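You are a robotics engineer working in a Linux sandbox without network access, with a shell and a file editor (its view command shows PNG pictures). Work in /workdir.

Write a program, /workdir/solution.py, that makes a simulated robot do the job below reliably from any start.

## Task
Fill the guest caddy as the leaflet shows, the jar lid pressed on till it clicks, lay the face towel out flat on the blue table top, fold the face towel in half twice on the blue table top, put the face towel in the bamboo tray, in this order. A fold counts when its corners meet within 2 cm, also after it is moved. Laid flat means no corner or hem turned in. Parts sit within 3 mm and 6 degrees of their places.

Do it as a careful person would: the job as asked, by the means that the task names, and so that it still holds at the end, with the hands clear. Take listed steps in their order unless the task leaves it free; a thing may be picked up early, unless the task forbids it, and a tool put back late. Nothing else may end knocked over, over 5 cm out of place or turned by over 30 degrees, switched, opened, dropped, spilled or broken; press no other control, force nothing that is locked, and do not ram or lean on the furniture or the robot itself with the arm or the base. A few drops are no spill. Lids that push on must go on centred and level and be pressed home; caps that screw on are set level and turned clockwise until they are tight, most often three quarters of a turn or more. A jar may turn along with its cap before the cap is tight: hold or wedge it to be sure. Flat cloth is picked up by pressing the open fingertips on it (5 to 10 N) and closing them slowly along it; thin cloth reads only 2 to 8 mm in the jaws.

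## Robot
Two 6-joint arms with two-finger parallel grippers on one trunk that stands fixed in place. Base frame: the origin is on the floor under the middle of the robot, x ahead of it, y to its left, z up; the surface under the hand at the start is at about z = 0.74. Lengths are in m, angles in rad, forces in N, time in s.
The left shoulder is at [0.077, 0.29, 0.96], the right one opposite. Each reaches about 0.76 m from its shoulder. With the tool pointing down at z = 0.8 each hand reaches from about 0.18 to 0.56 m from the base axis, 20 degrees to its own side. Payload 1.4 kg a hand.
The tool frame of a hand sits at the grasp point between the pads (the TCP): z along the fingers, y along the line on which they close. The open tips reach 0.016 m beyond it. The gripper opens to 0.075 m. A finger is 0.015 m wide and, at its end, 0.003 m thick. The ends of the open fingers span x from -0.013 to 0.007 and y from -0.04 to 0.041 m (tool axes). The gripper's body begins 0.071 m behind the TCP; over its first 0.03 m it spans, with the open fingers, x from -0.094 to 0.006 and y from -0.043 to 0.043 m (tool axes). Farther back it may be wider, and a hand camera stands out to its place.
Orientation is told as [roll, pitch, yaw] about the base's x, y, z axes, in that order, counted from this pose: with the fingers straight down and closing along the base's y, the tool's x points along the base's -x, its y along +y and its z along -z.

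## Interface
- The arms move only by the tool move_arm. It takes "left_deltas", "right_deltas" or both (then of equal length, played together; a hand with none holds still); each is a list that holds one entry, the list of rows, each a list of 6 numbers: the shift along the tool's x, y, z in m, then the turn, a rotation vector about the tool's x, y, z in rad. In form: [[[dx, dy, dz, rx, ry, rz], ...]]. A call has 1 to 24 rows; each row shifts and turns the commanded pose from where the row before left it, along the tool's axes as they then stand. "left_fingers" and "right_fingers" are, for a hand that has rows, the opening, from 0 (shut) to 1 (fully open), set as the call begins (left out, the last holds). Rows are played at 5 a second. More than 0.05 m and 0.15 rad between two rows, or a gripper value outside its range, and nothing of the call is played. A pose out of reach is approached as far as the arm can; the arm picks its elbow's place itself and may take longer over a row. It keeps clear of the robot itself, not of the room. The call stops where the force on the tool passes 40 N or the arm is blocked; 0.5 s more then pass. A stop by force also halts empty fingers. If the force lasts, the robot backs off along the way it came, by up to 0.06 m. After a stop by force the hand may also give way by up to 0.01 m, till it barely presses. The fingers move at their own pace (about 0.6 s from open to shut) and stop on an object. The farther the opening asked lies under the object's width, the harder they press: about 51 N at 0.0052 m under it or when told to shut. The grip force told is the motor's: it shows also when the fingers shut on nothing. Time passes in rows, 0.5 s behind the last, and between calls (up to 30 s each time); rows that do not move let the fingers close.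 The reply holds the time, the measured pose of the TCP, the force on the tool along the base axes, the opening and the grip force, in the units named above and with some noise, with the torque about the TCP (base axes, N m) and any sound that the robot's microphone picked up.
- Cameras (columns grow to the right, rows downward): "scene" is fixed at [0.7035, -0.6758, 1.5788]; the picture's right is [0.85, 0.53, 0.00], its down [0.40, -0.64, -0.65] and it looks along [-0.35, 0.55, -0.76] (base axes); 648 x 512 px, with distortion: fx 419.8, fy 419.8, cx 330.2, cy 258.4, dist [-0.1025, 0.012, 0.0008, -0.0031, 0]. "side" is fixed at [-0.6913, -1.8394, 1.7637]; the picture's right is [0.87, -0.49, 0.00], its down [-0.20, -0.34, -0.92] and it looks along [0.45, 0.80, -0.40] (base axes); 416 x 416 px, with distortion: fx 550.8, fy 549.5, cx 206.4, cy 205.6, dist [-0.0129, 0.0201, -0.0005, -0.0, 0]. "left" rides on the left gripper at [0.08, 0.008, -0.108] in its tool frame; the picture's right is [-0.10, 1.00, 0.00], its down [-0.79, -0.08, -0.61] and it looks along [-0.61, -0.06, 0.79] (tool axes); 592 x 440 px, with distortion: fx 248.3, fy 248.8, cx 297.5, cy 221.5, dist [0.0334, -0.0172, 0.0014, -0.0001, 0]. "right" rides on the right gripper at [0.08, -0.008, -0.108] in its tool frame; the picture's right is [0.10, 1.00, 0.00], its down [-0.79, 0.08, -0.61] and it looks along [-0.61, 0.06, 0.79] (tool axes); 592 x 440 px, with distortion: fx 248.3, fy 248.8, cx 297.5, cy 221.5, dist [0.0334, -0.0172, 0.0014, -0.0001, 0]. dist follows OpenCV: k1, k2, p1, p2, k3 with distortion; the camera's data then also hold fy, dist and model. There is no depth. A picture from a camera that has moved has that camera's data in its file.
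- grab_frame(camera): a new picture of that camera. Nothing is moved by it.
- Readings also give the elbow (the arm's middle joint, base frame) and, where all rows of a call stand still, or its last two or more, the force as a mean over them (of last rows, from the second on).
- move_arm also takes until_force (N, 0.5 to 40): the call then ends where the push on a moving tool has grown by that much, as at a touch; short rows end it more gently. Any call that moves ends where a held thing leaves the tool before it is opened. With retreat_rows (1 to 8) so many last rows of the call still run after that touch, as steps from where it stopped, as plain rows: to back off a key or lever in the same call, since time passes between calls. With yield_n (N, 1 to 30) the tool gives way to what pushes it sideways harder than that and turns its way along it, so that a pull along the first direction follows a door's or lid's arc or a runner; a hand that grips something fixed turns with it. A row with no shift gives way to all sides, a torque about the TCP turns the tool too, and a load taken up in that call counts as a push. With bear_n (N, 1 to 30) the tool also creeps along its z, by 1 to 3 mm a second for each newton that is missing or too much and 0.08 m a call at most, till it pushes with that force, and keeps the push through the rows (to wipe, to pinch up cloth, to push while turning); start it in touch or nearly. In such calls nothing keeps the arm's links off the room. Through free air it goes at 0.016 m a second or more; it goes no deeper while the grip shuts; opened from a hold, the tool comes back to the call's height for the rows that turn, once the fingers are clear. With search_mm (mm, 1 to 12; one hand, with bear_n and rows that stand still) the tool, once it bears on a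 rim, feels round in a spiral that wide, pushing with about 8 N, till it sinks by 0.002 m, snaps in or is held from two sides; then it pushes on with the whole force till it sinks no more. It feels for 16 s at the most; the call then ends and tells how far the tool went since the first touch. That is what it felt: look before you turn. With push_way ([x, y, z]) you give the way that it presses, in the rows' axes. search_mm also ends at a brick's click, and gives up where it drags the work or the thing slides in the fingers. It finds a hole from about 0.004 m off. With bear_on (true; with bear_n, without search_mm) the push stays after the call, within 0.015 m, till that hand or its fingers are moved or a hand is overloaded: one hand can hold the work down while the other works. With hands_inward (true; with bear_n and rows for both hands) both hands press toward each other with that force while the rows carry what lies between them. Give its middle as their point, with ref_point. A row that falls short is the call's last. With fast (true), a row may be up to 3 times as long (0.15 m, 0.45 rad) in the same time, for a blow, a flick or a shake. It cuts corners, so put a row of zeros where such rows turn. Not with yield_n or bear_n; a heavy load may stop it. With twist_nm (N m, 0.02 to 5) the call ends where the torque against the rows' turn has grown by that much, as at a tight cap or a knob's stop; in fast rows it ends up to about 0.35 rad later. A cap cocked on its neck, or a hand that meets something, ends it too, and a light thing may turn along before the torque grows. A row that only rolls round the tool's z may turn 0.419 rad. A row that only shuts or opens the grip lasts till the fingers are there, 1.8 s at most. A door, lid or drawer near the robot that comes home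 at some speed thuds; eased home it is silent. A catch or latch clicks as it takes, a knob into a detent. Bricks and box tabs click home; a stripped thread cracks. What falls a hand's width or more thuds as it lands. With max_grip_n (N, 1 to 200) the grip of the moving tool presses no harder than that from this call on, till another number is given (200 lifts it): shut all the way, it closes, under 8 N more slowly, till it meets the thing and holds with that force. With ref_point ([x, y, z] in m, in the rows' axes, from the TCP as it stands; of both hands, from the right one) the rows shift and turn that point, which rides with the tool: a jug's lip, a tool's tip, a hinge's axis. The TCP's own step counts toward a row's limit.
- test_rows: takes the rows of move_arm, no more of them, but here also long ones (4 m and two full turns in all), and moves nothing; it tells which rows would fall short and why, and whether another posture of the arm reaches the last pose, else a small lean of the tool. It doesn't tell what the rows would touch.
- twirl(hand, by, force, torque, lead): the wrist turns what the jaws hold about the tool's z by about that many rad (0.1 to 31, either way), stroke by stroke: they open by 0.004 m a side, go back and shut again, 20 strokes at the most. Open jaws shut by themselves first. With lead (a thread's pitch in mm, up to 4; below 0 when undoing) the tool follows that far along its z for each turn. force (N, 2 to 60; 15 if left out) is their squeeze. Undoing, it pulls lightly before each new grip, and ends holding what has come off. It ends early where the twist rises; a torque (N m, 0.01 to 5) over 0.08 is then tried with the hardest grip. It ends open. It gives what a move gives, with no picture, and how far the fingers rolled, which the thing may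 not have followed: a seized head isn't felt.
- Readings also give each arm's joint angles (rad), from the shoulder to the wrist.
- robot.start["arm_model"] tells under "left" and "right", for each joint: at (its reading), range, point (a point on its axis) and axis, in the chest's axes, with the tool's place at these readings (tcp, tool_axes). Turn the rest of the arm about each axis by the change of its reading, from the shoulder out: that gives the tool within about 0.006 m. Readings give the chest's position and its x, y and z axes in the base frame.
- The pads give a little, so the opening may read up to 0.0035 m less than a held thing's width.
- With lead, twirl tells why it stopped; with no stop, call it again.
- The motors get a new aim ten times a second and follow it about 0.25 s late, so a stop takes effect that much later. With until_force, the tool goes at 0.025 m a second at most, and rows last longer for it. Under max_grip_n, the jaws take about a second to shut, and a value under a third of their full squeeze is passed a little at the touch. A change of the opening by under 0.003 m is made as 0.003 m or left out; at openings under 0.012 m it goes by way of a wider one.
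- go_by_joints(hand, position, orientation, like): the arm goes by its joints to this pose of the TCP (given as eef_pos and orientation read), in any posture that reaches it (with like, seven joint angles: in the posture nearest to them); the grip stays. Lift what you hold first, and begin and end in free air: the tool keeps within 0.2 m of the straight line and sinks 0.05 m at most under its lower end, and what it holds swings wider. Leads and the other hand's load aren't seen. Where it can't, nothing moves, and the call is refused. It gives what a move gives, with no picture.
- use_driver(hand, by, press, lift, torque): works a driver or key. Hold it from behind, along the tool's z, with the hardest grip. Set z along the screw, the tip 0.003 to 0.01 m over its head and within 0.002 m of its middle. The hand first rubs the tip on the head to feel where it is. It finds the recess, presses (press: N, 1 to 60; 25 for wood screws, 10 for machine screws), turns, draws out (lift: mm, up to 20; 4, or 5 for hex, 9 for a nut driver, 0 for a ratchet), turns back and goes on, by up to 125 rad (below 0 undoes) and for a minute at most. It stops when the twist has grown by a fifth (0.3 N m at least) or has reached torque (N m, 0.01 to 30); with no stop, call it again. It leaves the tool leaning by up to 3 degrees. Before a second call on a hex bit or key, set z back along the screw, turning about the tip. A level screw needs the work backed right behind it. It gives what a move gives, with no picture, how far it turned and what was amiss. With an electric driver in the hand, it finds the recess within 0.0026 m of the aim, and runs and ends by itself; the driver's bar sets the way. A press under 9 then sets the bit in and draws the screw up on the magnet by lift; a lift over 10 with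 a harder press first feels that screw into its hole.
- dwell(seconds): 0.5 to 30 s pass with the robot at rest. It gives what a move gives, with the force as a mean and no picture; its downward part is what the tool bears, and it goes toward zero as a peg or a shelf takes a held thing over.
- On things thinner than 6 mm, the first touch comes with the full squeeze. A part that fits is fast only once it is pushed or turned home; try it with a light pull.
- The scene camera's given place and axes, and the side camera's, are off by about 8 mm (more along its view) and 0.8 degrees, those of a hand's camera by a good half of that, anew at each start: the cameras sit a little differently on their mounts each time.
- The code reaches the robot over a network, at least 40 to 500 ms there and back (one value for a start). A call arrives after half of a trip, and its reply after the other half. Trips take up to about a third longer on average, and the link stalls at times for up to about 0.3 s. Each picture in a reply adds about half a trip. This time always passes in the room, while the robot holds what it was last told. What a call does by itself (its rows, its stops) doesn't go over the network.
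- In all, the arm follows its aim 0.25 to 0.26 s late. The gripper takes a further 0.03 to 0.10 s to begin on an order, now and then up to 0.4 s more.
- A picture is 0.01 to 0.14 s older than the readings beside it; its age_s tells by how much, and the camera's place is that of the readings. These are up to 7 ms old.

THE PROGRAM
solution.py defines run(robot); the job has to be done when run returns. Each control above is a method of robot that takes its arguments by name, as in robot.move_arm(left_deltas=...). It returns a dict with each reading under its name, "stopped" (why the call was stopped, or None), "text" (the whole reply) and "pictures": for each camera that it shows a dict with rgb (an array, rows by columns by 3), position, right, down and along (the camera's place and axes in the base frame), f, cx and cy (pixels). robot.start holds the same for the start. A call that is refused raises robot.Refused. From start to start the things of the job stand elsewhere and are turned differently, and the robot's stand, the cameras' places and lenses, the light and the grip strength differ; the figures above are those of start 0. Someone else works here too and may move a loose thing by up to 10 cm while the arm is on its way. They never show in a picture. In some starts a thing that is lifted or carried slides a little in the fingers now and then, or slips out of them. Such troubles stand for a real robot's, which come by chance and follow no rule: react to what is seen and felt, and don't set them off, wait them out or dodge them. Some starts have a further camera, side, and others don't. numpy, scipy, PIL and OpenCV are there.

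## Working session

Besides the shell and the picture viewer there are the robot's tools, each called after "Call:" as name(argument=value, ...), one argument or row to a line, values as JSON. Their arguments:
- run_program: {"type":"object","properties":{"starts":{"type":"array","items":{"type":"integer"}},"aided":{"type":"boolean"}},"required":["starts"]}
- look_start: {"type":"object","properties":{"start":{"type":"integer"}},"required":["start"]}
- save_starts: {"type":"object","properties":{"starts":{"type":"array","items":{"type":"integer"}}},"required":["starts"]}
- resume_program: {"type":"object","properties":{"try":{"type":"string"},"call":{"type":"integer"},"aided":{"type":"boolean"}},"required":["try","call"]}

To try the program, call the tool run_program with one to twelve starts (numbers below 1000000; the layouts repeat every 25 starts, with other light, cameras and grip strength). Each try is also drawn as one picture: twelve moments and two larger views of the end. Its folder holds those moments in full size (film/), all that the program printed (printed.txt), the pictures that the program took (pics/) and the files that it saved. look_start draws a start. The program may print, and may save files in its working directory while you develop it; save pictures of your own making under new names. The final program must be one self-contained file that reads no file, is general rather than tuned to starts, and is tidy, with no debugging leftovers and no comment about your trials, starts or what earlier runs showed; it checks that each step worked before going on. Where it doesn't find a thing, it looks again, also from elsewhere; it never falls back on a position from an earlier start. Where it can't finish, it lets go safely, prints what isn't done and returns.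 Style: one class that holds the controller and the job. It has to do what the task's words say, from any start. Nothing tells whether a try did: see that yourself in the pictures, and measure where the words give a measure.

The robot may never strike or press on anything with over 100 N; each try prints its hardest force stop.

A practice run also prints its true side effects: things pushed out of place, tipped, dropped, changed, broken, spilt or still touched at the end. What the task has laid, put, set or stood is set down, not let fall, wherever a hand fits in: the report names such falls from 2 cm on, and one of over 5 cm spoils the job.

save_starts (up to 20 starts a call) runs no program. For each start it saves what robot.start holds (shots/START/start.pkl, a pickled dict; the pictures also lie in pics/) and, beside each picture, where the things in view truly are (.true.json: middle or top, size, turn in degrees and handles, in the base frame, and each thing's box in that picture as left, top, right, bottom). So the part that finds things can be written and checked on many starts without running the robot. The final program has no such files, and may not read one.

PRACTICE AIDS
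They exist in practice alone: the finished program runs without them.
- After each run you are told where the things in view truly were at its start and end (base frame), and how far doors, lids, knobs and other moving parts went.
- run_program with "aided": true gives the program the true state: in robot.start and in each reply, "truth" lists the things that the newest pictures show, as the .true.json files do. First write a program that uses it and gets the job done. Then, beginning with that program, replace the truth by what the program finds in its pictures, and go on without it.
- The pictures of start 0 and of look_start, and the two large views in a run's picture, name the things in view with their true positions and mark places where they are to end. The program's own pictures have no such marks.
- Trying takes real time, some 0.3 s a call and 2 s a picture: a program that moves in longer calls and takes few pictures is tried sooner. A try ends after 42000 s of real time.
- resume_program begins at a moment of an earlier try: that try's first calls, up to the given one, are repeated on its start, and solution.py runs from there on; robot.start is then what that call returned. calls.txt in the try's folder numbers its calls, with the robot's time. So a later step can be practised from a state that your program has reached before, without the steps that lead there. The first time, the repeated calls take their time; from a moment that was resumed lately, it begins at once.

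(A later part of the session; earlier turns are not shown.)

Call:
run_program(
  starts=[526,551,576,601,626,651,676,506,531,515,540,565],
  aided=true,
)

```text
start 526: the program ran to its end; ended at 996 s after 551 calls; force stops 1, the hardest at 60 N; side effects: none; picture: runs/076_start526/film.png
truly, at the start (base frame, m): tooth mug middle [0.414, 0.314, 0.782], turned -97.0 degrees; balm jar middle [0.3, 0.327, 0.767], turned -106.0 degrees; soap dish middle [0.385, 0.088, 0.753], turned -152.0 degrees; lotion bottle middle [0.445, 0.168, 0.784], turned -90.0 degrees; guest soap middle [0.39, 0.394, 0.751], turned -112.0 degrees; jar lid middle [0.341, 0.194, 0.747], turned -49.0 degrees; face towel middle [0.512, -0.199, 0.762], its own corners [[0.58, -0.107, 0.743], [0.553, -0.245, 0.743], [0.546, -0.296, 0.744], [0.394, -0.121, 0.749]], 31% lying open; blue table top top [0.63, -0.12, 0.74], turned -90.0 degrees; bamboo tray top [0.455, -0.47, 0.745], turned -90.0 degrees; guest caddy middle [0.53, 0.19, 0.751], turned -90.0 degrees; bamboo tray middle [0.455, -0.47, 0.751], turned -90.0 degrees
truly, at the end (base frame, m): tooth mug middle [0.414, 0.314, 0.782], turned -97.0 degrees; balm jar middle [0.3, 0.327, 0.767], turned -106.0 degrees; soap dish middle [0.385, 0.088, 0.753], turned -152.0 degrees; lotion bottle middle [0.445, 0.168, 0.784], turned -90.0 degrees; guest soap middle [0.39, 0.394, 0.751], turned -112.0 degrees; jar lid middle [0.341, 0.194, 0.747], turned -49.0 degrees; face towel middle [0.373, -0.261, 0.752], its own corners [[0.434, -0.322, 0.761], [0.436, -0.339, 0.761], [0.443, -0.335, 0.748], [0.435, -0.335, 0.743]], 27% lying open; blue table top top [0.63, -0.12, 0.74], turned -90.0 degrees;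 bamboo tray top [0.455, -0.47, 0.745], turned -90.0 degrees; bamboo tray middle [0.455, -0.47, 0.751], turned -90.0 degrees; guest caddy middle [0.53, 0.19, 0.751], turned -90.0 degrees
                                            ^^^^^^^^^^^^^^^^^^^^^^^^^^
SystemError: limit

start 551: the program ran to its end; ended at 1017 s after 525 calls; force stops 4, the hardest at 67 N; side effects: none; picture: runs/076_start551/film.png
truly, at the start (base frame, m): tooth mug middle [0.414, 0.314, 0.782], turned -97.0 degrees; balm jar middle [0.301, 0.327, 0.767], turned -106.0 degrees; soap dish middle [0.385, 0.088, 0.753], turned -152.0 degrees; lotion bottle middle [0.445, 0.168, 0.784], turned -90.0 degrees; guest soap middle [0.39, 0.394, 0.751], turned -112.0 degrees; jar lid middle [0.341, 0.194, 0.747], turned -49.0 degrees; face towel middle [0.511, -0.2, 0.762], its own corners [[0.58, -0.107, 0.743], [0.553, -0.245, 0.743], [0.546, -0.296, 0.744], [0.394, -0.121, 0.749]], 31% lying open; blue table top top [0.63, -0.12, 0.74], turned -90.0 degrees; bamboo tray top [0.455, -0.47, 0.745], turned -90.0 degrees; bamboo tray middle [0.455, -0.47, 0.751], turned -90.0 degrees; guest caddy middle [0.53, 0.19, 0.751], turned -90.0 degrees
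truly, at the end (base frame, m): tooth mug middle [0.414, 0.314, 0.782], turned -97.0 degrees; balm jar middle [0.301, 0.327, 0.767], turned -106.0 degrees; soap dish middle [0.385, 0.088, 0.753], turned -152.0 degrees; lotion bottle middle [0.445, 0.168, 0.784], turned -90.0 degrees; guest soap middle [0.39, 0.394, 0.751], turned -112.0 degrees; jar lid middle [0.341, 0.194, 0.747], turned -49.0 degrees; face towel middle [0.396, -0.214, 0.754], its own corners [[0.453, -0.278, 0.743], [0.449, -0.28, 0.766], [0.456, -0.304, 0.743], [0.44, -0.292, 0.743]], 28% lying open; blue table top top [0.63, -0.12, 0.74], turned -90.0 degrees; bamboo tray top [0.455, -0.47, 0.745], turned -90.0 degrees; bamboo tray middle [0.455, -0.47, 0.751], turned -90.0 degrees; guest caddy middle [0.53, 0.19, 0.751], turned -90.0 degrees
                                            ^^^^^^^^^^^^^^^^^^^^^^^^^^
SystemError: limit

start 576: the program ran to its end; ended at 976 s after 470 calls; force stops 0; side effects: none; picture: runs/076_start576/film.png
truly, at the start (base frame, m): tooth mug middle [0.414, 0.314, 0.782], turned -97.0 degrees; balm jar middle [0.3, 0.327, 0.767], turned -106.0 degrees; soap dish middle [0.385, 0.088, 0.753], turned -152.0 degrees; lotion bottle middle [0.445, 0.168, 0.784], turned -90.0 degrees; guest soap middle [0.39, 0.394, 0.751], turned -112.0 degrees; jar lid middle [0.341, 0.194, 0.747], turned -49.0 degrees; face towel middle [0.512, -0.199, 0.762], its own corners [[0.58, -0.107, 0.743], [0.553, -0.245, 0.743], [0.546, -0.296, 0.744], [0.394, -0.121, 0.749]], 31% lying open; blue table top top [0.63, -0.12, 0.74], turned -90.0 degrees; bamboo tray top [0.455, -0.47, 0.745], turned -90.0 degrees; guest caddy middle [0.53, 0.19, 0.751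], turned -90.0 degrees; bamboo tray middle [0.455, -0.47, 0.751], turned -90.0 degrees
truly, at the end (base frame, m): tooth mug middle [0.414, 0.314, 0.782], turned -97.0 degrees; balm jar middle [0.3, 0.327, 0.767], turned -106.0 degrees; soap dish middle [0.385, 0.088, 0.753], turned -152.0 degrees; lotion bottle middle [0.445, 0.168, 0.784], turned -90.0 degrees; guest soap middle [0.39, 0.394, 0.751], turned -112.0 degrees; jar lid middle [0.341, 0.194, 0.747], turned -49.0 degrees; face towel middle [0.435, -0.149, 0.743], its own corners [[0.579, -0.301, 0.743], [0.282, -0.291, 0.745], [0.295, -0.001, 0.756], [0.566, -0.02, 0.749]], 99% lying open; blue table top top [0.63, -0.12, 0.74], turned -90.0 degrees; bamboo tray top [0.455, -0.47, 0.745], turned -90.0 degrees; bamboo tray middle [0.455, -0.47, 0.751], turned -90.0 degrees; guest caddy middle [0.53, 0.19, 0.751], turned -90.0 degrees
                                            ^^^^^^^^^^^^^^^^^^^^^^^^^^
SystemError: limit

start 601: the program ran to its end; ended at 990 s after 536 calls; force stops 2, the hardest at 64 N; side effects: none; picture: runs/076_start601/film.png
truly, at the start (base frame, m): tooth mug middle [0.414, 0.314, 0.782], turned -97.0 degrees; balm jar middle [0.301, 0.327, 0.767], turned -106.0 degrees; soap dish middle [0.385, 0.088, 0.753], turned -152.0 degrees; lotion bottle middle [0.445, 0.168, 0.784], turned -90.0 degrees; guest soap middle [0.39, 0.394, 0.751], turned -112.0 degrees; jar lid middle [0.341, 0.194, 0.747], turned -49.0 degrees; face towel middle [0.511, -0.2, 0.762], its own corners [[0.58, -0.107, 0.743], [0.553, -0.245, 0.743], [0.546, -0.296, 0.744], [0.394, -0.121, 0.749]], 31% lying open; blue table top top [0.63, -0.12, 0.74], turned -90.0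 degrees; bamboo tray top [0.455, -0.47, 0.745], turned -90.0 degrees; guest caddy middle [0.53, 0.19, 0.751], turned -90.0 degrees; bamboo tray middle [0.455, -0.47, 0.751], turned -90.0 degrees
truly, at the end (base frame, m): tooth mug middle [0.414, 0.314, 0.782], turned -97.0 degrees; balm jar middle [0.301, 0.327, 0.767], turned -106.0 degrees; soap dish middle [0.385, 0.088, 0.753], turned -152.0 degrees; lotion bottle middle [0.445, 0.168, 0.784], turned -90.0 degrees; guest soap middle [0.39, 0.394, 0.751], turned -112.0 degrees; jar lid middle [0.341, 0.194, 0.747], turned -49.0 degrees; face towel middle [0.44, -0.131, 0.744], its own corners [[0.588, -0.265, 0.743], [0.31, -0.283, 0.744], [0.304, 0.005, 0.748], [0.555, 0.027, 0.744]], 92% lying open; blue table top top [0.63, -0.12, 0.74], turned -90.0 degrees; bamboo tray top [0.455, -0.47, 0.745], turned -90.0 degrees; bamboo tray middle [0.455, -0.47, 0.751], turned -90.0 degrees; guest caddy middle [0.53, 0.19, 0.751], turned -90.0 degrees; leaflet middle [0.778, 0.103, 0.873], turned -85.0 degrees
Towel: stopped in row 21 (left hand): the held thing left the tool; the commanded pose is now the measured one
Towel: missed the towel
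                                            ^^^^^^^^^^^^^^^^^^^^^^^^^^
SystemError: limit

start 626: the program ran to its end; ended at 1038 s after 517 calls; force stops 3, the hardest at 73 N; side effects: none; picture: runs/076_start626/film.png
truly, at the start (base frame, m): tooth mug middle [0.414, 0.314, 0.782], turned -97.0 degrees; balm jar middle [0.301, 0.327, 0.767], turned -106.0 degrees; soap dish middle [0.385, 0.088, 0.753], turned -152.0 degrees; lotion bottle middle [0.445, 0.168, 0.784], turned -90.0 degrees; guest soap middle [0.39, 0.394, 0.751], turned -112.0 degrees; jar lid middle [0.341, 0.194, 0.747], turned -49.0 degrees; face towel middle [0.511, -0.2, 0.762], its own corners [[0.58, -0.107, 0.743], [0.553, -0.245, 0.743], [0.546, -0.296, 0.744], [0.394, -0.121, 0.749]], 31% lying open; blue table top top [0.63, -0.12, 0.74], turned -90.0 degrees; bamboo tray top [0.455, -0.47, 0.745], turned -90.0 degrees; guest caddy middle [0.53, 0.19, 0.751], turned -90.0 degrees; bamboo tray middle [0.455, -0.47, 0.751], turned -90.0 degrees
truly, at the end (base frame, m): tooth mug middle [0.414, 0.314, 0.782], turned -97.0 degrees; balm jar middle [0.301, 0.327, 0.767], turned -106.0 degrees; soap dish middle [0.385, 0.088, 0.753], turned -152.0 degrees; lotion bottle middle [0.445, 0.168, 0.784], turned -90.0 degrees; guest soap middle [0.39, 0.394, 0.751], turned -112.0 degrees; jar lid middle [0.341, 0.194, 0.747], turned -49.0 degrees; face towel middle [0.378, -0.217, 0.755], its own corners [[0.444, -0.297, 0.743], [0.451, -0.292, 0.749], [0.46, -0.256, 0.758], [0.439, -0.25, 0.743]], 26% lying open; blue table top top [0.63, -0.12, 0.74], turned -90.0 degrees; bamboo tray top [0.455, -0.47, 0.745], turned -90.0 degrees; bamboo tray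 middle [0.455, -0.47, 0.751], turned -90.0 degrees; guest caddy middle [0.53, 0.19, 0.751], turned -90.0 degrees
Towel: missed the towel
                                            ^^^^^^^^^^^^^^^^^^^^^^^^^^
SystemError: limit

start 651: the program ran to its end; ended at 972 s after 512 calls; force stops 3, the hardest at 61 N; side effects: none; picture: runs/076_start651/film.png
truly, at the start (base frame, m): tooth mug middle [0.414, 0.314, 0.782], turned -97.0 degrees; balm jar middle [0.3, 0.327, 0.767], turned -106.0 degrees; soap dish middle [0.385, 0.088, 0.753], turned -152.0 degrees; lotion bottle middle [0.445, 0.168, 0.784], turned -90.0 degrees; guest soap middle [0.39, 0.394, 0.751], turned -112.0 degrees; jar lid middle [0.341, 0.194, 0.747], turned -49.0 degrees; face towel middle [0.512, -0.199, 0.762], its own corners [[0.58, -0.107, 0.743], [0.553, -0.245, 0.743], [0.546, -0.296, 0.744], [0.394, -0.121, 0.749]], 31% lying open; blue table top top [0.63, -0.12, 0.74], turned -90.0 degrees; bamboo tray top [0.455, -0.47, 0.745], turned -90.0 degrees; guest caddy middle [0.53, 0.19, 0.751], turned -90.0 degrees
truly, at the end (base frame, m): tooth mug middle [0.414, 0.314, 0.782], turned -97.0 degrees; balm jar middle [0.3, 0.327, 0.767], turned -106.0 degrees; soap dish middle [0.385, 0.088, 0.753], turned -152.0 degrees; lotion bottle middle [0.445, 0.168, 0.784], turned -90.0 degrees; guest soap middle [0.39, 0.394, 0.751], turned -112.0 degrees; jar lid middle [0.341, 0.194, 0.747], turned -49.0 degrees; face towel middle [0.382, -0.257, 0.753], its own corners [[0.448, -0.323, 0.747], [0.44, -0.324, 0.743], [0.462, -0.305, 0.759], [0.459, -0.329, 0.761]], 29% lying open; blue table top top [0.63, -0.12, 0.74], turned -90.0 degrees; bamboo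 tray top [0.455, -0.47, 0.745], turned -90.0 degrees; bamboo tray middle [0.455, -0.47, 0.751], turned -90.0 degrees; guest caddy middle [0.53, 0.19, 0.751], turned -90.0 degrees
                                            ^^^^^^^^^^^^^^^^^^^^^^^^^^
SystemError: limit

start 676: the program ran to its end; ended at 984 s after 548 calls; force stops 3, the hardest at 46 N; side effects: none; picture: runs/076_start676/film.png
truly, at the start (base frame, m): tooth mug middle [0.414, 0.314, 0.782], turned -97.0 degrees; balm jar middle [0.301, 0.327, 0.767], turned -106.0 degrees; soap dish middle [0.385, 0.088, 0.753], turned -152.0 degrees; lotion bottle middle [0.445, 0.168, 0.784], turned -90.0 degrees; guest soap middle [0.39, 0.394, 0.751], turned -112.0 degrees; jar lid middle [0.341, 0.194, 0.747], turned -49.0 degrees; face towel middle [0.511, -0.2, 0.762], its own corners [[0.58, -0.107, 0.743], [0.553, -0.245, 0.743], [0.546, -0.296, 0.744], [0.394, -0.121, 0.749]], 31% lying open; blue table top top [0.63, -0.12, 0.74], turned -90.0 degrees; bamboo tray top [0.455, -0.47, 0.745], turned -90.0 degrees; guest caddy middle [0.53, 0.19, 0.751], turned -90.0 degrees; bamboo tray middle [0.455, -0.47, 0.751], turned -90.0 degrees
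truly, at the end (base frame, m): tooth mug middle [0.414, 0.314, 0.782], turned -97.0 degrees; balm jar middle [0.301, 0.327, 0.767], turned -106.0 degrees; soap dish middle [0.385, 0.088, 0.753], turned -152.0 degrees; lotion bottle middle [0.445, 0.168, 0.784], turned -90.0 degrees; guest soap middle [0.39, 0.394, 0.751], turned -112.0 degrees; jar lid middle [0.341, 0.194, 0.747], turned -49.0 degrees; face towel middle [0.396, -0.125, 0.743], its own corners [[0.222, -0.023, 0.717], [0.496, 0.054, 0.743], [0.577, -0.231, 0.743], [0.29, -0.299, 0.753]], 100% lying open; blue table top top [0.63, -0.12, 0.74], turned -90.0 degrees; bamboo tray top [0.455, -0.47, 0.745], turned -90.0 degrees; bamboo tray middle [0.455, -0.47, 0.751], turned -90.0 degrees; guest caddy middle [0.53, 0.19, 0.751], turned -90.0 degrees
Towel: the towel is not where it was seen
                                            ^^^^^^^^^^^^^^^^^^^^^^^^^^
SystemError: limit

start 506: the program ran to its end; ended at 962 s after 408 calls; force stops 0; side effects: none; picture: runs/076_start506/film.png
truly, at the start (base frame, m): tooth mug middle [0.426, 0.553, 0.782], turned 162.0 degrees; balm jar middle [0.328, 0.45, 0.767], turned 18.0 degrees; soap dish middle [0.294, 0.345, 0.753], turned 9.0 degrees; lotion bottle middle [0.255, 0.212, 0.784], turned -48.0 degrees; guest soap middle [0.259, 0.562, 0.751], turned 3.0 degrees; jar lid middle [0.385, 0.342, 0.747], turned -173.0 degrees; face towel middle [0.525, -0.006, 0.761], its own corners [[0.555, 0.11, 0.743], [0.57, -0.038, 0.743], [0.578, -0.097, 0.748], [0.406, 0.057, 0.749]], 33% lying open; blue table top top [0.58, 0.03, 0.74], turned -90.0 degrees; bamboo tray top [0.405, -0.32, 0.745], turned -90.0 degrees;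 guest caddy middle [0.48, 0.34, 0.751], turned -90.0 degrees; bamboo tray middle [0.405, -0.32, 0.751], turned -90.0 degrees
truly, at the end (base frame, m): tooth mug middle [0.426, 0.553, 0.782], turned 162.0 degrees; balm jar middle [0.328, 0.45, 0.767], turned 18.0 degrees; soap dish middle [0.294, 0.345, 0.753], turned 9.0 degrees; guest soap middle [0.259, 0.562, 0.751], turned 3.0 degrees; jar lid middle [0.385, 0.342, 0.747], turned -173.0 degrees; face towel middle [0.371, -0.046, 0.751], its own corners [[0.4, 0.075, 0.747], [0.382, -0.19, 0.743], [0.451, -0.185, 0.744], [0.415, 0.057, 0.743]], 49% lying open; blue table top top [0.58, 0.03, 0.74], turned -90.0 degrees; bamboo tray top [0.405, -0.32, 0.745], turned -90.0 degrees; bamboo tray middle [0.405, -0.32, 0.751], turned -90.0 degrees; guest caddy middle [0.48, 0.34, 0.751], turned -90.0 degrees; leaflet middle [0.671, 0.307, 0.873], turned -93.0 degrees
                                            ^^^^^^^^^^^^^^^^^^^^^^^^^^
SystemError: limit

start 531: the program ran to its end; ended at 1094 s after 590 calls; force stops 1, the hardest at 40 N; side effects: none; picture: runs/076_start531/film.png
truly, at the start (base frame, m): tooth mug middle [0.426, 0.553, 0.782], turned 162.0 degrees; balm jar middle [0.328, 0.45, 0.767], turned 18.0 degrees; soap dish middle [0.294, 0.345, 0.753], turned 9.0 degrees; lotion bottle middle [0.255, 0.212, 0.784], turned -48.0 degrees; guest soap middle [0.259, 0.562, 0.751], turned 3.0 degrees; jar lid middle [0.385, 0.342, 0.747], turned -173.0 degrees; face towel middle [0.525, -0.006, 0.761], its own corners [[0.555, 0.11, 0.743], [0.57, -0.038, 0.743], [0.578, -0.097, 0.748], [0.406, 0.057, 0.749]], 33% lying open; blue table top top [0.58, 0.03, 0.74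], turned -90.0 degrees; bamboo tray top [0.405, -0.32, 0.745], turned -90.0 degrees; guest caddy middle [0.48, 0.34, 0.751], turned -90.0 degrees; bamboo tray middle [0.405, -0.32, 0.751], turned -90.0 degrees; leaflet middle [0.671, 0.307, 0.873], turned -93.0 degrees
truly, at the end (base frame, m): tooth mug middle [0.426, 0.553, 0.782], turned 162.0 degrees; balm jar middle [0.328, 0.45, 0.767], turned 18.0 degrees; soap dish middle [0.294, 0.345, 0.753], turned 9.0 degrees; lotion bottle middle [0.255, 0.212, 0.784], turned -48.0 degrees; guest soap middle [0.259, 0.562, 0.751], turned 3.0 degrees; jar lid middle [0.385, 0.342, 0.747], turned -173.0 degrees; face towel middle [0.391, -0.075, 0.754], its own corners [[0.446, -0.144, 0.743], [0.452, -0.155, 0.747], [0.45, -0.163, 0.751], [0.463, -0.11, 0.77]], 27% lying open; blue table top top [0.58, 0.03, 0.74], turned -90.0 degrees; bamboo tray top [0.405, -0.32, 0.745], turned -90.0 degrees; bamboo tray middle [0.405, -0.32, 0.751], turned -90.0 degrees; guest caddy middle [0.48, 0.34, 0.751], turned -90.0 degrees; leaflet middle [0.671, 0.307, 0.873], turned -93.0 degrees
                                            ^^^^^^^^^^^^^^^^^^^^^^^^^^
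SystemError: limit

start 515: the program ran to its end; ended at 980 s after 458 calls; force stops 0; side effects: none; picture: runs/076_start515/film.png
truly, at the start (base frame, m): tooth mug middle [0.229, 0.433, 0.782], turned -3.0 degrees; balm jar middle [0.325, 0.409, 0.767], turned -77.0 degrees; soap dish middle [0.297, 0.264, 0.753], turned -113.0 degrees; lotion bottle middle [0.22, 0.306, 0.784], turned -90.0 degrees; guest soap middle [0.224, 0.524, 0.751], turned -160.0 degrees; jar lid middle [0.389, 0.57, 0.747], turned -75.0 degrees; face towel middle [0.419, 0.001, 0.76], its own corners [[0.451, 0.113, 0.743], [0.476, -0.032, 0.743], [0.484, -0.084, 0.749], [0.282, 0.04, 0.748]], 35% lying open; blue table top top [0.53, 0.03, 0.74], turned -90.0 degrees; bamboo tray top [0.355, -0.32, 0.745], turned -90.0 degrees; guest caddy middle [0.43, 0.34, 0.751], turned -90.0 degrees; bamboo tray middle [0.355, -0.32, 0.751], turned -90.0 degrees
truly, at the end (base frame, m): tooth mug middle [0.229, 0.433, 0.782], turned -3.0 degrees; balm jar middle [0.325, 0.409, 0.767], turned -77.0 degrees; soap dish middle [0.297, 0.264, 0.753], turned -113.0 degrees; lotion bottle middle [0.22, 0.306, 0.784], turned -90.0 degrees; guest soap middle [0.224, 0.524, 0.751], turned -160.0 degrees; jar lid middle [0.389, 0.57, 0.747], turned -75.0 degrees; face towel middle [0.372, -0.005, 0.749], its own corners [[0.288, -0.166, 0.744], [0.274, 0.123, 0.747], [0.281, 0.098, 0.743], [0.334, -0.034, 0.743]], 53% lying open; blue table top top [0.53, 0.03, 0.74], turned -90.0 degrees; bamboo tray top [0.355, -0.32, 0.745], turned -90.0 degrees; bamboo tray middle [0.355, -0.32, 0.751], turned -90.0 degrees; guest caddy middle [0.43, 0.34, 0.751], turned -90.0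 degrees
                                            ^^^^^^^^^^^^^^^^^^^^^^^^^^
SystemError: limit

start 540: the program ran to its end; ended at 1000 s after 481 calls; force stops 0; side effects: none; picture: runs/076_start540/film.png
truly, at the start (base frame, m): tooth mug middle [0.229, 0.433, 0.782], turned -3.0 degrees; balm jar middle [0.325, 0.409, 0.767], turned -77.0 degrees; soap dish middle [0.297, 0.264, 0.753], turned -113.0 degrees; lotion bottle middle [0.22, 0.306, 0.784], turned -90.0 degrees; guest soap middle [0.224, 0.524, 0.751], turned -160.0 degrees; jar lid middle [0.389, 0.57, 0.747], turned -75.0 degrees; face towel middle [0.419, 0.001, 0.76], its own corners [[0.451, 0.113, 0.743], [0.476, -0.032, 0.743], [0.484, -0.084, 0.749], [0.282, 0.04, 0.748]], 35% lying open; blue table top top [0.53, 0.03, 0.74], turned -90.0 degrees; bamboo tray top [0.355, -0.32, 0.745], turned -90.0 degrees; guest caddy middle [0.43, 0.34, 0.751], turned -90.0 degrees; bamboo tray middle [0.355, -0.32, 0.751], turned -90.0 degrees; leaflet middle [0.688, 0.349, 0.873], turned -107.0 degrees
truly, at the end (base frame, m): tooth mug middle [0.229, 0.433, 0.782], turned -3.0 degrees; balm jar middle [0.325, 0.409, 0.767], turned -77.0 degrees; soap dish middle [0.297, 0.264, 0.753], turned -113.0 degrees; lotion bottle middle [0.22, 0.306, 0.784], turned -90.0 degrees; guest soap middle [0.224, 0.524, 0.751], turned -160.0 degrees; jar lid middle [0.389, 0.57, 0.747], turned -75.0 degrees; face towel middle [0.41, -0.042, 0.745], its own corners [[0.59, 0.055, 0.771], [0.303, -0.002, 0.754], [0.225, -0.133, 0.749], [0.509, -0.209, 0.75]], 84% lying open; blue table top top [0.53, 0.03, 0.74], turned -90.0 degrees; bamboo tray top [0.355, -0.32, 0.745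], turned -90.0 degrees; bamboo tray middle [0.355, -0.32, 0.751], turned -90.0 degrees; guest caddy middle [0.43, 0.34, 0.751], turned -90.0 degrees
                                            ^^^^^^^^^^^^^^^^^^^^^^^^^^
SystemError: limit

start 565: the program ran to its end; ended at 1117 s after 590 calls; force stops 2, the hardest at 43 N; side effects: none; picture: runs/076_start565/film.png
truly, at the start (base frame, m): tooth mug middle [0.229, 0.432, 0.782], turned -3.0 degrees; balm jar middle [0.325, 0.409, 0.767], turned -77.0 degrees; soap dish middle [0.297, 0.264, 0.753], turned -113.0 degrees; lotion bottle middle [0.22, 0.306, 0.784], turned -90.0 degrees; guest soap middle [0.224, 0.524, 0.751], turned -160.0 degrees; jar lid middle [0.39, 0.57, 0.747], turned -75.0 degrees; face towel middle [0.419, 0.001, 0.76], its own corners [[0.451, 0.113, 0.743], [0.476, -0.032, 0.743], [0.484, -0.084, 0.749], [0.282, 0.04, 0.748]], 35% lying open; blue table top top [0.53, 0.03, 0.74], turned -90.0 degrees; bamboo tray top [0.355, -0.32, 0.745], turned -90.0 degrees; guest caddy middle [0.43, 0.34, 0.751], turned -90.0 degrees; bamboo tray middle [0.355, -0.32, 0.751], turned -90.0 degrees
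truly, at the end (base frame, m): tooth mug middle [0.229, 0.432, 0.782], turned -3.0 degrees; balm jar middle [0.325, 0.409, 0.767], turned -77.0 degrees; soap dish middle [0.297, 0.264, 0.753], turned -113.0 degrees; lotion bottle middle [0.22, 0.306, 0.784], turned -90.0 degrees; guest soap middle [0.224, 0.524, 0.751], turned -160.0 degrees; jar lid middle [0.39, 0.57, 0.747], turned -75.0 degrees; face towel middle [0.431, -0.035, 0.747], its own corners [[0.533, -0.155, 0.743], [0.442, 0.054, 0.743], [0.527, 0.049, 0.76], [0.404, -0.202, 0.743]], 54% lying open; blue table top top [0.53, 0.03, 0.74], turned -90.0 degrees; bamboo tray top [0.355, -0.32, 0.745], turned -90.0 degrees; bamboo tray middle [0.355, -0.32, 0.751], turned -90.0 degrees; guest caddy middle [0.43, 0.34, 0.751], turned -90.0 degrees; leaflet middle [0.688, 0.348, 0.873], turned -107.0 degrees
                                            ^^^^^^^^^^^^^^^^^^^^^^^^^^
SystemError: limit
```

```bash
cd /workdir/dev; cat > g8.py <<'E'
# table carries: offsets of TR, TL, BL from BR (f ahead, o inward = left) before and after
import re,glob,ast,sys,numpy as np
N=np.linalg.norm; ROWS=[]
def I(v): return str(np.round(v).astype(int).tolist()).replace(' ','')
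for d in sorted(sum((glob.glob('/workdir/runs/%s_start*'%r) for r in sys.argv[1:] if r[0].isdigit()),[])):
    s=d.split('start')[-1]; c=None; o=None; r=None; A=np.eye(2)
    for l in open(d+'/log.txt'):
        m=re.match(r'\[(\d+) \d+\] (\S+) (\[\[.*?\]\]) open (\S+) .*wide (\d+) \[(.*?)\] (.*)',l)
        if 'STEP f1' in l:
            k=np.argsort(np.arctan2(*(c-c.mean(0))[:,1::-1].T)); o=np.roll(k,-np.argmin(c[k,:2]@[1,-1]))[[1,2,3,0]]
        if '] CARRY' in l:
            w=l.split(None,5); r=dict(s=s,call=w[0][1:],n=int(w[3]),take=w[4],**ast.literal_eval(w[5]),before=(c[o,:2]-c[o[0],:2])@A.T,note=''); ROWS.append(r)
        if r and 'after' not in r and ('TROUBLE carry' in l or '] STOP' in l): r['note']+=l[l.index(']')+1:].strip()[:60]+'; '
        if not m: continue
        c=np.array(ast.literal_eval(m[3]),float)
        if m[2]=='f1.end': E=c[o]; u=(E[2]+E[3]-E[0]-E[1])[:2]; u/=N(u); A=np.array([[u[1],-u[0]],u])
        if m[2]=='tray.s1' and r: r['jaw']=float(m[6].split()[-1])
        if m[2]=='carry.end': A=np.eye(2); r['after']=c[o,:2]-c[o[0],:2]; r['z']=c[o,2]-740
W=lambda e:N(e[:,None]-e,axis=-1).max()
if __name__=='__main__':
  for r in (ROWS if 'seq' in sys.argv else sorted(ROWS,key=lambda r:(r['family'],r['take'],r['roll'],r['drag']))):
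    if 'after' in r: b,a=r['before'],r['after']; print('%s@%-3s %d %-6s %s r%.2f d%2d j%4.1f w%2d>%-3d f%-13s>%-14s o%-13s>%-14s z%s'%(r['s'],r['call'],r['n'],r['family'],r['take'],r['roll'],r['drag']*1000,r.get('jaw',0),W(b),W(a),I(b[1:,0]),I(a[1:,0]),I(b[1:,1]),I(a[1:,1]),I(r['z'])),r['note'][-70:])
E
python g8.py 076; python g4.py 076
```

```text
515@242 5 closed T0 r0.45 d12 j10.1 w44>47  f[1,-5,11]    >[-1,-8,5]      o[-19,-25,17] >[-10,-14,32]   z[3,6,14,21] 
540@234 0 closed T0 r0.45 d12 j11.7 w27>36  f[5,5,-5]     >[-5,-2,-3]     o[4,-10,15]   >[14,-12,24]    z[3,8,7,25] 
551@209 5 closed T0 r0.45 d12 j12.4 w25>26  f[23,5,3]     >[6,-4,-9]      o[-4,-9,11]   >[5,7,25]       z[3,4,17,24] 
651@300 5 closed T0 r0.45 d12 j 9.4 w49>61  f[-3,-1,6]    >[-27,-4,-1]    o[-32,-49,-35]>[-22,-61,-45]  z[3,3,3,18] 
676@115 0 closed T0 r0.45 d12 j 8.8 w37>35  f[9,-7,-4]    >[9,6,-8]       o[2,-22,15]   >[-6,-15,18]    z[3,5,24,25] STOP stopped in row 3 (right hand): the held thing left the ; 
531@525 3 closed T0 r0.45 d40 j10.5 w45>46  f[-1,-5,5]    >[-3,-5,-2]     o[-15,-19,25] >[-16,-19,27]   z[3,7,12,29] 
626@454 0 closed T0 r0.45 d40 j14.3 w20>43  f[6,3,-2]     >[37,29,32]     o[-3,-12,8]   >[-23,-31,-11]  z[2,3,13,21] 
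551@112 0 closed T0 r0.80 d12 j10.3 w26>27  f[10,-10,-2]  >[8,-10,-5]     o[-1,-19,2]   >[-11,-20,7]    z[3,3,21,21] 
565@497 3 closed T0 r0.80 d12 j 9.7 w27>32  f[3,6,-1]     >[23,15,14]     o[-4,-10,17]  >[-8,-13,19]    z[3,15,40,37] 
676@172 3 closed T0 r0.80 d12 j12.8 w36>39  f[8,4,-7]     >[3,-1,-17]     o[-6,-15,20]  >[-6,-9,27]     z[3,7,24,26] 
515@116 0 closed T0 r0.80 d40 j10.2 w27>44  f[8,10,6]     >[9,9,13]       o[7,-6,21]    >[-8,-27,17]    z[3,3,7,16] 
515@190 3 closed T0 r0.80 d40 j 9.9 w39>44  f[-1,8,14]    >[3,-1,0]       o[7,-20,19]   >[-17,-22,22]   z[3,3,11,20] 
601@233 0 closed T0 r0.80 d40 j10.2 w24>38  f[15,9,10]    >[11,8,8]       o[7,-9,15]    >[9,-3,35]      z[3,9,11,29] 
626@205 3 closed T0 r0.80 d40 j 9.9 w38>56  f[9,5,4]      >[-12,-4,2]     o[-37,-21,1]  >[-10,16,45]    z[3,3,16,22] 
526@216 1 closed T2 r0.45 d12 j 8.8 w39>37  f[9,6,8]      >[-2,-1,4]      o[-2,-23,16]  >[-19,-30,7]    z[3,3,12,26] 
531@132 1 closed T2 r0.45 d12 j 7.1 w23>79  f[10,8,-12]   >[21,9,2]       o[-8,-7,0]    >[-18,-20,-79]  z[20,5,3,3] TROUBLE carry a layer of the towel has slipped out; 
540@258 1 closed T2 r0.45 d12 j12.2 w36>36  f[-5,-2,-3]   >[-10,-5,0]     o[14,-12,24]  >[13,-4,32]     z[3,8,8,23] 
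565@475 2 closed T2 r0.45 d12 j 8.6 w27>27  f[7,12,-5]    >[3,6,-1]       o[6,-4,17]    >[-4,-10,17]    z[3,8,15,25] 
526@269 3 closed T2 r0.45 d40 j 8.1 w29>29  f[5,3,10]     >[2,3,7]        o[-12,-24,5]  >[-17,-23,6]    z[3,3,5,26] 
601@322 4 closed T2 r0.45 d40 j12.1 w39>41  f[5,-5,-8]    >[1,-14,-8]     o[-4,-11,28]  >[-20,-27,14]   z[3,3,5,21] STOP stopped in row 4 (right hand): the held thing left the ; 
626@179 2 closed T2 r0.45 d40 j12.8 w22>38  f[7,0,0]      >[9,5,4]        o[4,-2,20]    >[-37,-21,1]    z[3,3,26,28] 
506@337 1 closed T2 r0.80 d12 j12.1 w31>55  f[6,21,23]    >[7,25,31]      o[-2,-1,21]   >[-23,-5,27]    z[3,3,3,8] 
515@164 2 closed T2 r0.80 d12 j 9.1 w48>39  f[16,17,20]   >[-1,8,14]      o[6,-9,39]    >[7,-20,19]     z[3,7,17,23] 
526@296 4 closed T2 r0.80 d12 j13.3 w29>32  f[2,3,7]      >[18,15,25]     o[-17,-23,6]  >[-6,-11,20]    z[3,3,7,22] STOP stopped in row 3 (right hand): the held thing left the ; 
601@278 2 closed T2 r0.80 d12 j10.9 w39>38  f[11,2,4]     >[5,-5,-7]      o[10,-3,36]   >[-5,-12,26]    z[3,9,11,23] 
626@477 1 closed T2 r0.80 d12 j12.0 w43>47  f[37,29,32]   >[4,11,25]      o[-23,-31,-11]>[-47,-42,-4]   z[3,3,9,18] 
515@216 4 closed T2 r0.80 d40 j 7.7 w44>44  f[3,-1,0]     >[1,-5,11]      o[-17,-22,22] >[-19,-25,17]   z[3,3,9,20] 
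531@476 1 closed T2 r0.80 d40 j 8.3 w33>39  f[26,28,32]   >[4,1,11]       o[-10,-14,9]  >[-12,-14,24]   z[3,7,13,29] 
531@499 2 closed T2 r0.80 d40 j 7.8 w39>45  f[4,1,11]     >[-1,-5,5]      o[-12,-14,24] >[-15,-19,25]   z[3,6,9,30] 
506@117 0 near   T0 r0.45 d12 j12.6 w35>89  f[8,19,2]     >[51,61,48]     o[-1,-19,12]  >[-49,-66,-44]  z[2,3,3,27] 
526@189 0 near   T0 r0.45 d12 j10.1 w20>39  f[10,10,8]    >[9,6,8]        o[2,-10,10]   >[-2,-23,16]    z[3,8,10,30] STOP stopped in row 3 (right hand): the held thing left the ; 
531@571 5 near   T0 r0.45 d12 j12.5 w48>54  f[-1,0,5]     >[6,4,17]       o[-13,-20,28] >[-11,-19,34]   z[3,7,11,30] STOP stopped in row 3 (right hand): the held thing left the ; 
565@547 5 near   T0 r0.45 d40 j10.4 w25>45  f[1,-7,-12]   >[-12,-21,-15]  o[-14,-23,2]  >[-31,-40,4]    z[3,3,6,25] 
540@279 2 near   T0 r0.80 d40 j13.0 w36>50  f[-10,-5,0]   >[-14,-11,-7]   o[13,-4,32]   >[-2,-19,31]    z[3,8,8,24] 
551@139 1 near   T0 r0.80 d40 j 0.0 w27>26  f[8,-10,-5]   >[11,-7,-5]     o[-11,-20,7]  >[-5,-11,15]    z[3,3,22,21] ool pa; TROUBLE carry stopped in row 2 (right hand): the force on th; 
651@251 3 near   T0 r0.80 d40 j 0.0 w24>26  f[15,16,24]   >[16,17,26]     o[4,-14,4]    >[3,-14,5]      z[3,3,3,20] ool pa; TROUBLE carry stopped in row 3 (right hand): the force on th; 
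531@547 4 near   T2 r0.45 d12 j 9.2 w46>48  f[-3,-5,-2]   >[-1,0,5]       o[-16,-19,27] >[-13,-20,28]   z[3,7,11,30] 
565@434 0 near   T2 r0.45 d12 j 0.0 w26>26  f[8,11,-1]    >[6,12,-6]      o[4,-7,16]    >[6,-4,15]      z[3,7,13,27] ool pa; TROUBLE carry stopped in row 5 (right hand): the force on th; 
626@144 0 near   T2 r0.45 d12 j 0.0 w18>19  f[6,1,-1]     >[7,2,1]        o[4,-2,16]    >[3,-2,17]      z[3,6,15,22] ool pa; TROUBLE carry stopped in row 2 (right hand): the force on th; 
626@503 2 near   T2 r0.45 d12 j 0.0 w47>47  f[4,11,25]    >[5,12,21]      o[-47,-42,-4] >[-47,-42,-6]   z[3,3,9,18] ool pa; TROUBLE carry stopped in row 2 (right hand): the force on th; 
651@499 0 near   T2 r0.45 d12 j 0.0 w29>29  f[8,20,23]    >[8,19,22]      o[1,-5,19]    >[1,-5,19]      z[3,7,21,19] ool pa; TROUBLE carry stopped in row 3 (right hand): the force on th; 
676@137 1 near   T2 r0.45 d12 j 0.0 w35>36  f[9,6,-8]     >[8,5,-7]       o[-6,-15,18]  >[-6,-14,20]    z[3,5,22,26] ool pa; TROUBLE carry stopped in row 5 (right hand): the force on th; 
526@537 0 near   T2 r0.45 d40 j 0.0 w16>17  f[8,2,0]      >[8,1,-1]       o[0,-3,13]    >[0,-4,13]      z[3,8,21,21] ool pa; TROUBLE carry stopped in row 2 (right hand): the force on th; 
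551@171 3 near   T2 r0.45 d40 j 0.0 w26>27  f[11,-7,-8]   >[12,-7,-9]     o[-4,-11,14]  >[-3,-11,14]    z[3,3,22,21] ool pa; TROUBLE carry stopped in row 3 (right hand): the force on th; 
626@161 1 near   T2 r0.45 d40 j 0.0 w19>22  f[7,2,1]      >[7,0,0]        o[3,-2,17]    >[4,-2,20]      z[3,6,15,23] ool pa; TROUBLE carry stopped in row 2 (right hand): the force on th; 
531@117 0 near   T2 r0.80 d12 j 0.0 w24>23  f[7,5,-14]    >[10,8,-12]     o[-11,-10,1]  >[-8,-7,0]      z[3,8,19,21] ool pa; TROUBLE carry stopped in row 3 (right hand): the force on th; 
551@156 2 near   T2 r0.80 d12 j 0.0 w26>26  f[11,-7,-5]   >[11,-7,-8]     o[-5,-11,15]  >[-4,-11,14]    z[3,3,22,21] ool pa; TROUBLE carry stopped in row 3 (right hand): the force on th; 
551@510 1 near   T2 r0.80 d12 j 0.0 w23>26  f[-14,7,4]    >[-13,3,-4]     o[-14,-22,1]  >[-14,-26,-2]   z[3,3,3,26] ool pa; TROUBLE carry stopped in row 3 (right hand): the force on th; 
565@455 1 near   T2 r0.80 d12 j 0.0 w26>27  f[6,12,-6]    >[7,12,-5]      o[6,-4,15]    >[6,-4,17]      z[3,7,13,27] ool pa; TROUBLE carry stopped in row 2 (right hand): the force on th; 
601@259 1 near   T2 r0.80 d12 j 0.0 w38>39  f[11,8,8]     >[11,2,4]       o[9,-3,35]    >[10,-3,36]     z[3,9,11,29] ool pa; TROUBLE carry stopped in row 2 (right hand): the force on th; 
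676@195 4 near   T2 r0.80 d12 j 0.0 w39>40  f[3,-1,-17]   >[3,-4,-19]     o[-6,-9,27]   >[-6,-9,28]     z[3,8,23,25] ool pa; TROUBLE carry stopped in row 3 (right hand): the force on th; 
515@139 1 near   T2 r0.80 d40 j11.2 w44>48  f[9,9,13]     >[16,17,20]     o[-8,-27,17]  >[6,-9,39]      z[3,3,8,12] 
601@304 3 near   T2 r0.80 d40 j 0.0 w38>39  f[5,-5,-7]    >[5,-5,-8]      o[-5,-12,26]  >[-4,-11,28]    z[3,9,12,21] ool pa; TROUBLE carry stopped in row 3 (right hand): the force on th; 
651@207 1 near   T2 r0.80 d40 j 0.0 w24>23  f[16,8,21]    >[15,9,17]      o[3,-9,12]    >[5,-9,13]      z[3,3,9,23] ool pa; TROUBLE carry stopped in row 2 (right hand): the force on th; 
676@155 2 near   T2 r0.80 d40 j 0.0 w36>36  f[8,5,-7]     >[8,4,-7]       o[-6,-14,20]  >[-6,-15,20]    z[3,6,22,26] ool pa; TROUBLE carry stopped in row 3 (right hand): the force on th; 
526@243 2 open   T0 r0.45 d12 j12.2 w37>29  f[-2,-1,4]    >[5,3,10]       o[-19,-30,7]  >[-12,-24,5]    z[3,3,3,27] 
551@186 4 open   T0 r0.45 d12 j12.8 w27>25  f[12,-7,-9]   >[23,5,3]       o[-3,-11,14]  >[-4,-9,11]     z[3,3,15,25] 
551@484 0 open   T0 r0.45 d12 j11.0 w24>23  f[7,1,-9]     >[-14,7,4]      o[-1,-15,7]   >[-14,-22,1]    z[3,4,3,28] STOP stopped in row 3 (right hand): the held thing left the ; 
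506@314 0 open   T0 r0.45 d40 j12.6 w26>31  f[9,21,18]    >[6,21,23]      o[6,-1,20]    >[-2,-1,21]     z[3,8,10,18] 
531@454 0 open   T0 r0.45 d40 j12.3 w20>33  f[7,4,-4]     >[26,28,32]     o[-2,-9,9]    >[-10,-14,9]    z[3,3,8,25] 
601@348 5 open   T0 r0.45 d40 j10.5 w41>37  f[1,-14,-8]   >[6,-11,-6]     o[-20,-27,14] >[-18,-32,5]    z[3,3,3,21] 
676@210 5 open   T0 r0.45 d40 j14.3 w40>38  f[3,-4,-19]   >[5,-4,-13]     o[-6,-9,28]   >[-3,-6,31]     z[3,8,16,30] 
565@523 4 open   T0 r0.80 d40 j 9.4 w32>25  f[23,15,14]   >[1,-7,-12]     o[-8,-13,19]  >[-14,-23,2]    z[3,3,4,26] 
651@180 0 open   T2 r0.45 d12 j 8.8 w22>24  f[9,-10,-4]   >[16,8,21]      o[1,-11,7]    >[3,-9,12]      z[3,3,7,23] 
526@323 5 open   T2 r0.45 d40 j10.1 w32>43  f[18,15,25]   >[26,33,43]     o[-6,-11,20]  >[-21,-17,-2]   z[3,3,3,25] 
651@273 4 open   T2 r0.45 d40 j 9.7 w26>49  f[16,17,26]   >[-3,-1,6]      o[3,-14,5]    >[-32,-49,-35]  z[3,3,3,17] 
651@225 2 open   T2 r0.80 d40 j 8.8 w23>24  f[15,9,17]    >[15,16,24]     o[5,-9,13]    >[4,-14,4]      z[3,3,3,22] 
506@74  - sk -3 off[2,-5]  j3.9,3.2 R[7,-2]    L[12,1]    |  j4.2 (35,[[8,19,2],[-1,-19,12]],[3,7,13,32]) g
506@272 - sk  1 off[1,0]   j3.9,3.9 R[10,6]    L[6,4]     |  j4.6 (26,[[9,21,18],[6,-1,20]],[3,6,10,19]) g
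515@74  - sk  2 off[-3,0]  j4.0,3.9 R[9,6]     L[4,5]     |  j4.0 (27,[[8,10,6],[7,-6,21]],[3,4,7,20]) g
515@350 - sk 10 off[-6,-2] j4.5,4.3 R[37,19]   L[4,20]   
526@136 - sk -3 off[-3,3]  j3.9,3.9 R[9,3]     L[6,1]     |  j4.7 (20,[[10,10,8],[2,-10,10]],[3,7,27,35]) g
526@493 - sk  0 off[-1,1]  j3.6,3.6 R[8,1]     L[8,-2]    |  j4.4 (16,[[8,2,0],[0,-3,13]],[3,8,22,22]) g
531@78  - sk -5 off[-1,-6] j4.0,3.0 R[8,-10]   L[18,-6]   |  j4.2 (25,[[7,5,-14],[-11,-10,1]],[3,9,19,22]) g
531@249 - sk  6 off[-1,5]  j3.8,3.9 R[5,5]     L[5,5]     |  j8.5 (23,[[6,15,14],[9,-1,18]],[3,5,5,21]) g
531@412 - sk -1 off[-3,5]  j3.0,3.7 R[7,-1]    L[5,-1]    |  j4.4 (20,[[7,4,-4],[-2,-9,9]],[3,10,15,36]) g
540@77  - sk  0 off[2,2]   j4.2,3.9 R[11,26]   L[-34,23] 
540@190 - sk  2 off[-3,-1] j4.8,3.7 R[5,4]     L[8,-1]    |  j3.7 (27,[[5,5,-5],[4,-10,15]],[3,6,8,29]) g
540@379 - sk  0 off[0,0]   j4.2,3.7 R[14,11]   L[-8,13]  
551@69  - sk -4 off[-3,-1] j3.7,3.9 R[9,-1]    L[4,-3]    |  j4.7 (27,[[10,-10,-2],[-1,-19,2]],[3,8,27,22]) g
551@438 - sk -4 off[1,-1]  j3.7,3.9 R[7,-1]    L[5,-2]    |  j4.3 (24,[[7,1,-9],[-1,-15,7]],[3,9,11,27]) g
565@100 - sk  8 off[-2,3]  j4.0,4.7 R[7,8]     L[4,5]     |  j4.3 (26,[[7,8,8],[9,-7,20]],[3,5,6,30]) g
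565@281 - sk-12 off[3,-4]  j4.0,4.7 R[6,21]    L[-30,17] 
565@390 - sk -3 off[2,-1]  j4.0,4.0 R[9,0]     L[8,2]     |  j4.0 (26,[[8,11,-1],[4,-7,16]],[3,7,12,29]) g
601@192 - sk  3 off[-4,-3] j2.5,4.0 R[14,7]    L[7,5]     |  j4.7 (24,[[15,9,10],[7,-9,15]],[3,7,11,31]) g
601@519 - sk  0 off        j        R          L         
626@103 - sk  3 off[-3,3]  j3.6,3.8 R[6,4]     L[7,3]     |  j4.2 (18,[[6,1,-1],[4,-2,16]],[3,6,15,22]) g
626@360 - sk  1 off        j        R          L         
626@412 - sk  0 off[-6,-3] j3.8,3.6 R[5,-4]    L[11,-4]   |  j4.4 (21,[[6,3,-2],[-3,-12,8]],[3,8,16,21]) g
651@141 - sk -3 off[-1,0]  j3.6,3.8 R[8,1]     L[3,3]     |  j5.1 (22,[[9,-10,-4],[1,-11,7]],[3,8,15,24]) g
651@453 - sk  4 off[1,4]   j3.9,3.8 R[7,1]     L[6,0]     |  j4.6 (30,[[8,20,23],[1,-5,19]],[3,7,21,19]) g
676@73  - sk -2 off[1,0]   j3.6,3.8 R[9,2]     L[7,3]     |  j4.9 (37,[[9,-7,-4],[2,-22,15]],[3,7,19,29]) g
```

```bash
cd /workdir; ls runs | sed 's/_start.*//' | sort | uniq -c | tail -22 | tr '\n' ' '; echo; sed -n '/def fold_again/,$p' dev/src_071/70_towel.py | sed -n '25,150p'
```

```text
     12 055      12 056      12 057       1 058       1 059       1 060       1 061       1 062       1 063       1 064       1 065       1 066       1 067       1 068       1 069       1 070       1 071       1 072       1 073       1 074      12 075      12 076 

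    def tray_ways(self, quarter):
        """The ways along the tray's rims that are nearest to those from the folded towel's open
        side to its fold, and from its hems to its crease."""
        own = heading(leftwards(quarter))
        way = yawed(own + wrap(heading(self.things["tray"].axes[:, 0]) - own, np.pi / 2))[:2, 0]
        return way, turned_left(way)

    def stroke(self, quarter, level, *shifts):
        """Sets the shut fingers lightly on the folded towel, and takes it along by the shifts."""
        start = quarter.mean(0) + 0.02 * unit(quarter[2] - quarter[1])
        ways = [leftwards(quarter)] + [self.tray_ways(quarter)[0]] * len(shifts)
        spots = [self.spot("right", [], at(start + shift, level + LIGHT), heading(way) - np.pi / 2,
                           opening=0.0, but=["tray"]) for shift, way in zip((0.0, *shifts), ways)]
        if None in spots:
            raise Trouble("no way to stroke the towel")
        poses = [pose_of(spot) for spot in spots]
        self.park("left")
        self.travel({"right": raised(poses[0], 0.035)}, 0.0)
        self.settle("right", raised(poses[0], 0.02), 0.0015, 2)
        stop = self.go("right", *poses, poses[-1], raised(poses[-1], 0.035), step=0.008)
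        if stop:
            raise Trouble(stop)

    def free_corner(self, quarter, level):
        """Where the outermost layers of the folded towel end at the corner at which they are free,
        and the way from there to the corner of its top layer."""
        spot = self.spot("right", corners_of(quarter)[2:3], at(quarter.mean(0), level),
                         heading(leftwards(quarter)) - np.pi / 2, but=["tray"])
        if spot is None:
            raise Trouble("no way to look at the towel's corners")
        view = self.sight({"right": spot}, partial(square_corner, z=level + 0.002), OPENING)
        corner = spot.corners[0]
        return corner.xy, top_corner(view, corner, level + 0.009) - corner.xy

    def even_out(self, corners, lie, allowed):
        """Where the layers of the folded towel end farther apart than allowed, nudges them against
        the tray's rim, from outside or inside.  Gives the towel's new corners, or else None."""
        quarter = np.roll(corners, int(lie is STORED), 0)
        corner, gap = self.free_corner(quarter, lie.level)
        if norm(gap) < allowed:
            return None
        quarter, ways = quarter + corner - quarter[2], np.array(self.tray_ways(quarter))
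        tray, sides = self.things["tray"].p[:2], norm(quarter[[3, 1]] - corner)
        if lie is STORED:
            stop = [-0.098, -0.098]
        else:
            stop = [SHAPES["tray"].size[1], np.clip((corner - tray) @ ways[1], -0.08, -0.025)]
            gap = (gap @ ways[0]) * ways[0]
        shift = tray + (stop + sides / 2) @ ways - quarter.mean(0)
        self.stroke(quarter, lie.level, shift, shift - gap)
        return quarter + shift

    def put_in_tray(self, quarter, square):
        """Lifts the folded towel by its open side and draws it out in the tray, that side towards
        the robot."""
        hand, above = "right", self.things["tray"].p + [-0.07, 0.0, 0.22]
        short = 0.04 - self.off_tray((quarter[1:2] + 2 * quarter[2]) / 3)[0]
        if short > 0.008:
            shift = short * self.tray_ways(quarter)[0]
            self.stroke(quarter, QUARTER.level, shift)
            quarter = quarter + shift
        self.travel({hand: self.lifted(hand, (above, tool_axes(0.0, 0.1)), 0.0)}, OPENING)
        if "tray" not in self.look(hand).landmarks:
            del self.things["tray"]
            self.find(["tray"], [hand])
        inward, (left, back) = leftwards(quarter), self.tray_ways(quarter)
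        spot, grip = self.scoop(quarter[2], inward, 0.05 * turned_left(inward), 4, SCOOPS[4])
        bite, beside = grip @ inward, grip @ turned_left(inward)
        hanging = 0.15 - bite
        self.carry({hand: [self.tip(hand) + at(far * inward, height) for far, height in
                           ((0.02, 0.06), (0.07, hanging + 0.01), (0.09, hanging + 0.05))]},
                   {hand: np.array([*spot.attitude[:2], 0.22])}, 0.015)
        end = self.things["tray"].p[:2] + (0.08 - bite) * back + (beside - 0.08) * left

        def lead(stations, roll, step, **options):
            if not self.holds_cloth(hand, 4):
                raise Trouble("a layer of the towel has slipped out")
            self.carry({hand: [at(end - share * hanging * back, TABLE + height)
                               for share, height in stations]},
                       {hand: np.array([heading(left) - np.pi, spot.attitude[1], roll])}, step, **options)

        lead([(1.12, hanging + 0.06)], 0.3, 0.02, rest=3)
        lead([(1.12, hanging + 0.03), (0.87, 0.92 * hanging), (0.38, 0.48 * hanging), (0.13, 0.035),
              (0.0, 0.027)], 0.5, 0.012)
        self.let_slip({hand: 0.04 * back}, 0.055)
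        return self.things["tray"].p[:2] + 0.17 * SQUARE

    def in_place(self, cloth, lie, slack):
        """Whether the towel is in the tray when stored, and else wholly on the table."""
        off = self.off_tray(cloth.points)
        if lie is STORED:
            return off.max() < 0.003 + slack
        overhang = (self.table_front or 0.0) - cloth.points[:, 0].min()
        return max(overhang - 0.005, -off.min()) < 4 * slack + 0.01 * (lie is not FLAT)

    def do_towel(self):
        """Looks after each step whether the towel lies as it should.  A step that has left it as it
        was is tried again; where it has come to lie otherwise, all begins anew."""
        steps = (self.fold_once, self.fold_again, self.put_in_tray)
        square = self.towel_place()
        points, done, tries = square + [0.04, 0.0], 0, 0
        for look in range(LOOKS):
            lie, slack = (FLAT, HALF, QUARTER, STORED)[done], 0.0002 * max(look - LOOKS / 2, 0)
            try:
                cloth = self.see_towel(points, lie.level)
                points, corners = cloth.points[::20], neat_corners(cloth, lie, slack)
                if corners is not None and self.in_place(cloth, lie, slack) and tries < 5:
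                    tries, self.tried = tries + 1, []
                    nudged = self.even_out(corners, lie, MISMATCH + 0.0015 * tries + slack) \
                        if lie in (QUARTER, STORED) else None
                    if nudged is not None:
                        points = nudged
                    elif lie is STORED:
                        return
                    else:
                        points = steps[done](corners, square)
                        done, tries = done + 1, 0
                    continue
                points = square = self.towel_place()
                done, tries = 0, 0
                if lie is FLAT:
                    self.spread_out(cloth, square)
                else:   # by the corner at which its layers are free
                    self.shake_out(cloth, square, cloth.middle + [0.1 if lie is STORED else -0.1, 0.1], DEEP)
            except Trouble as trouble:
```

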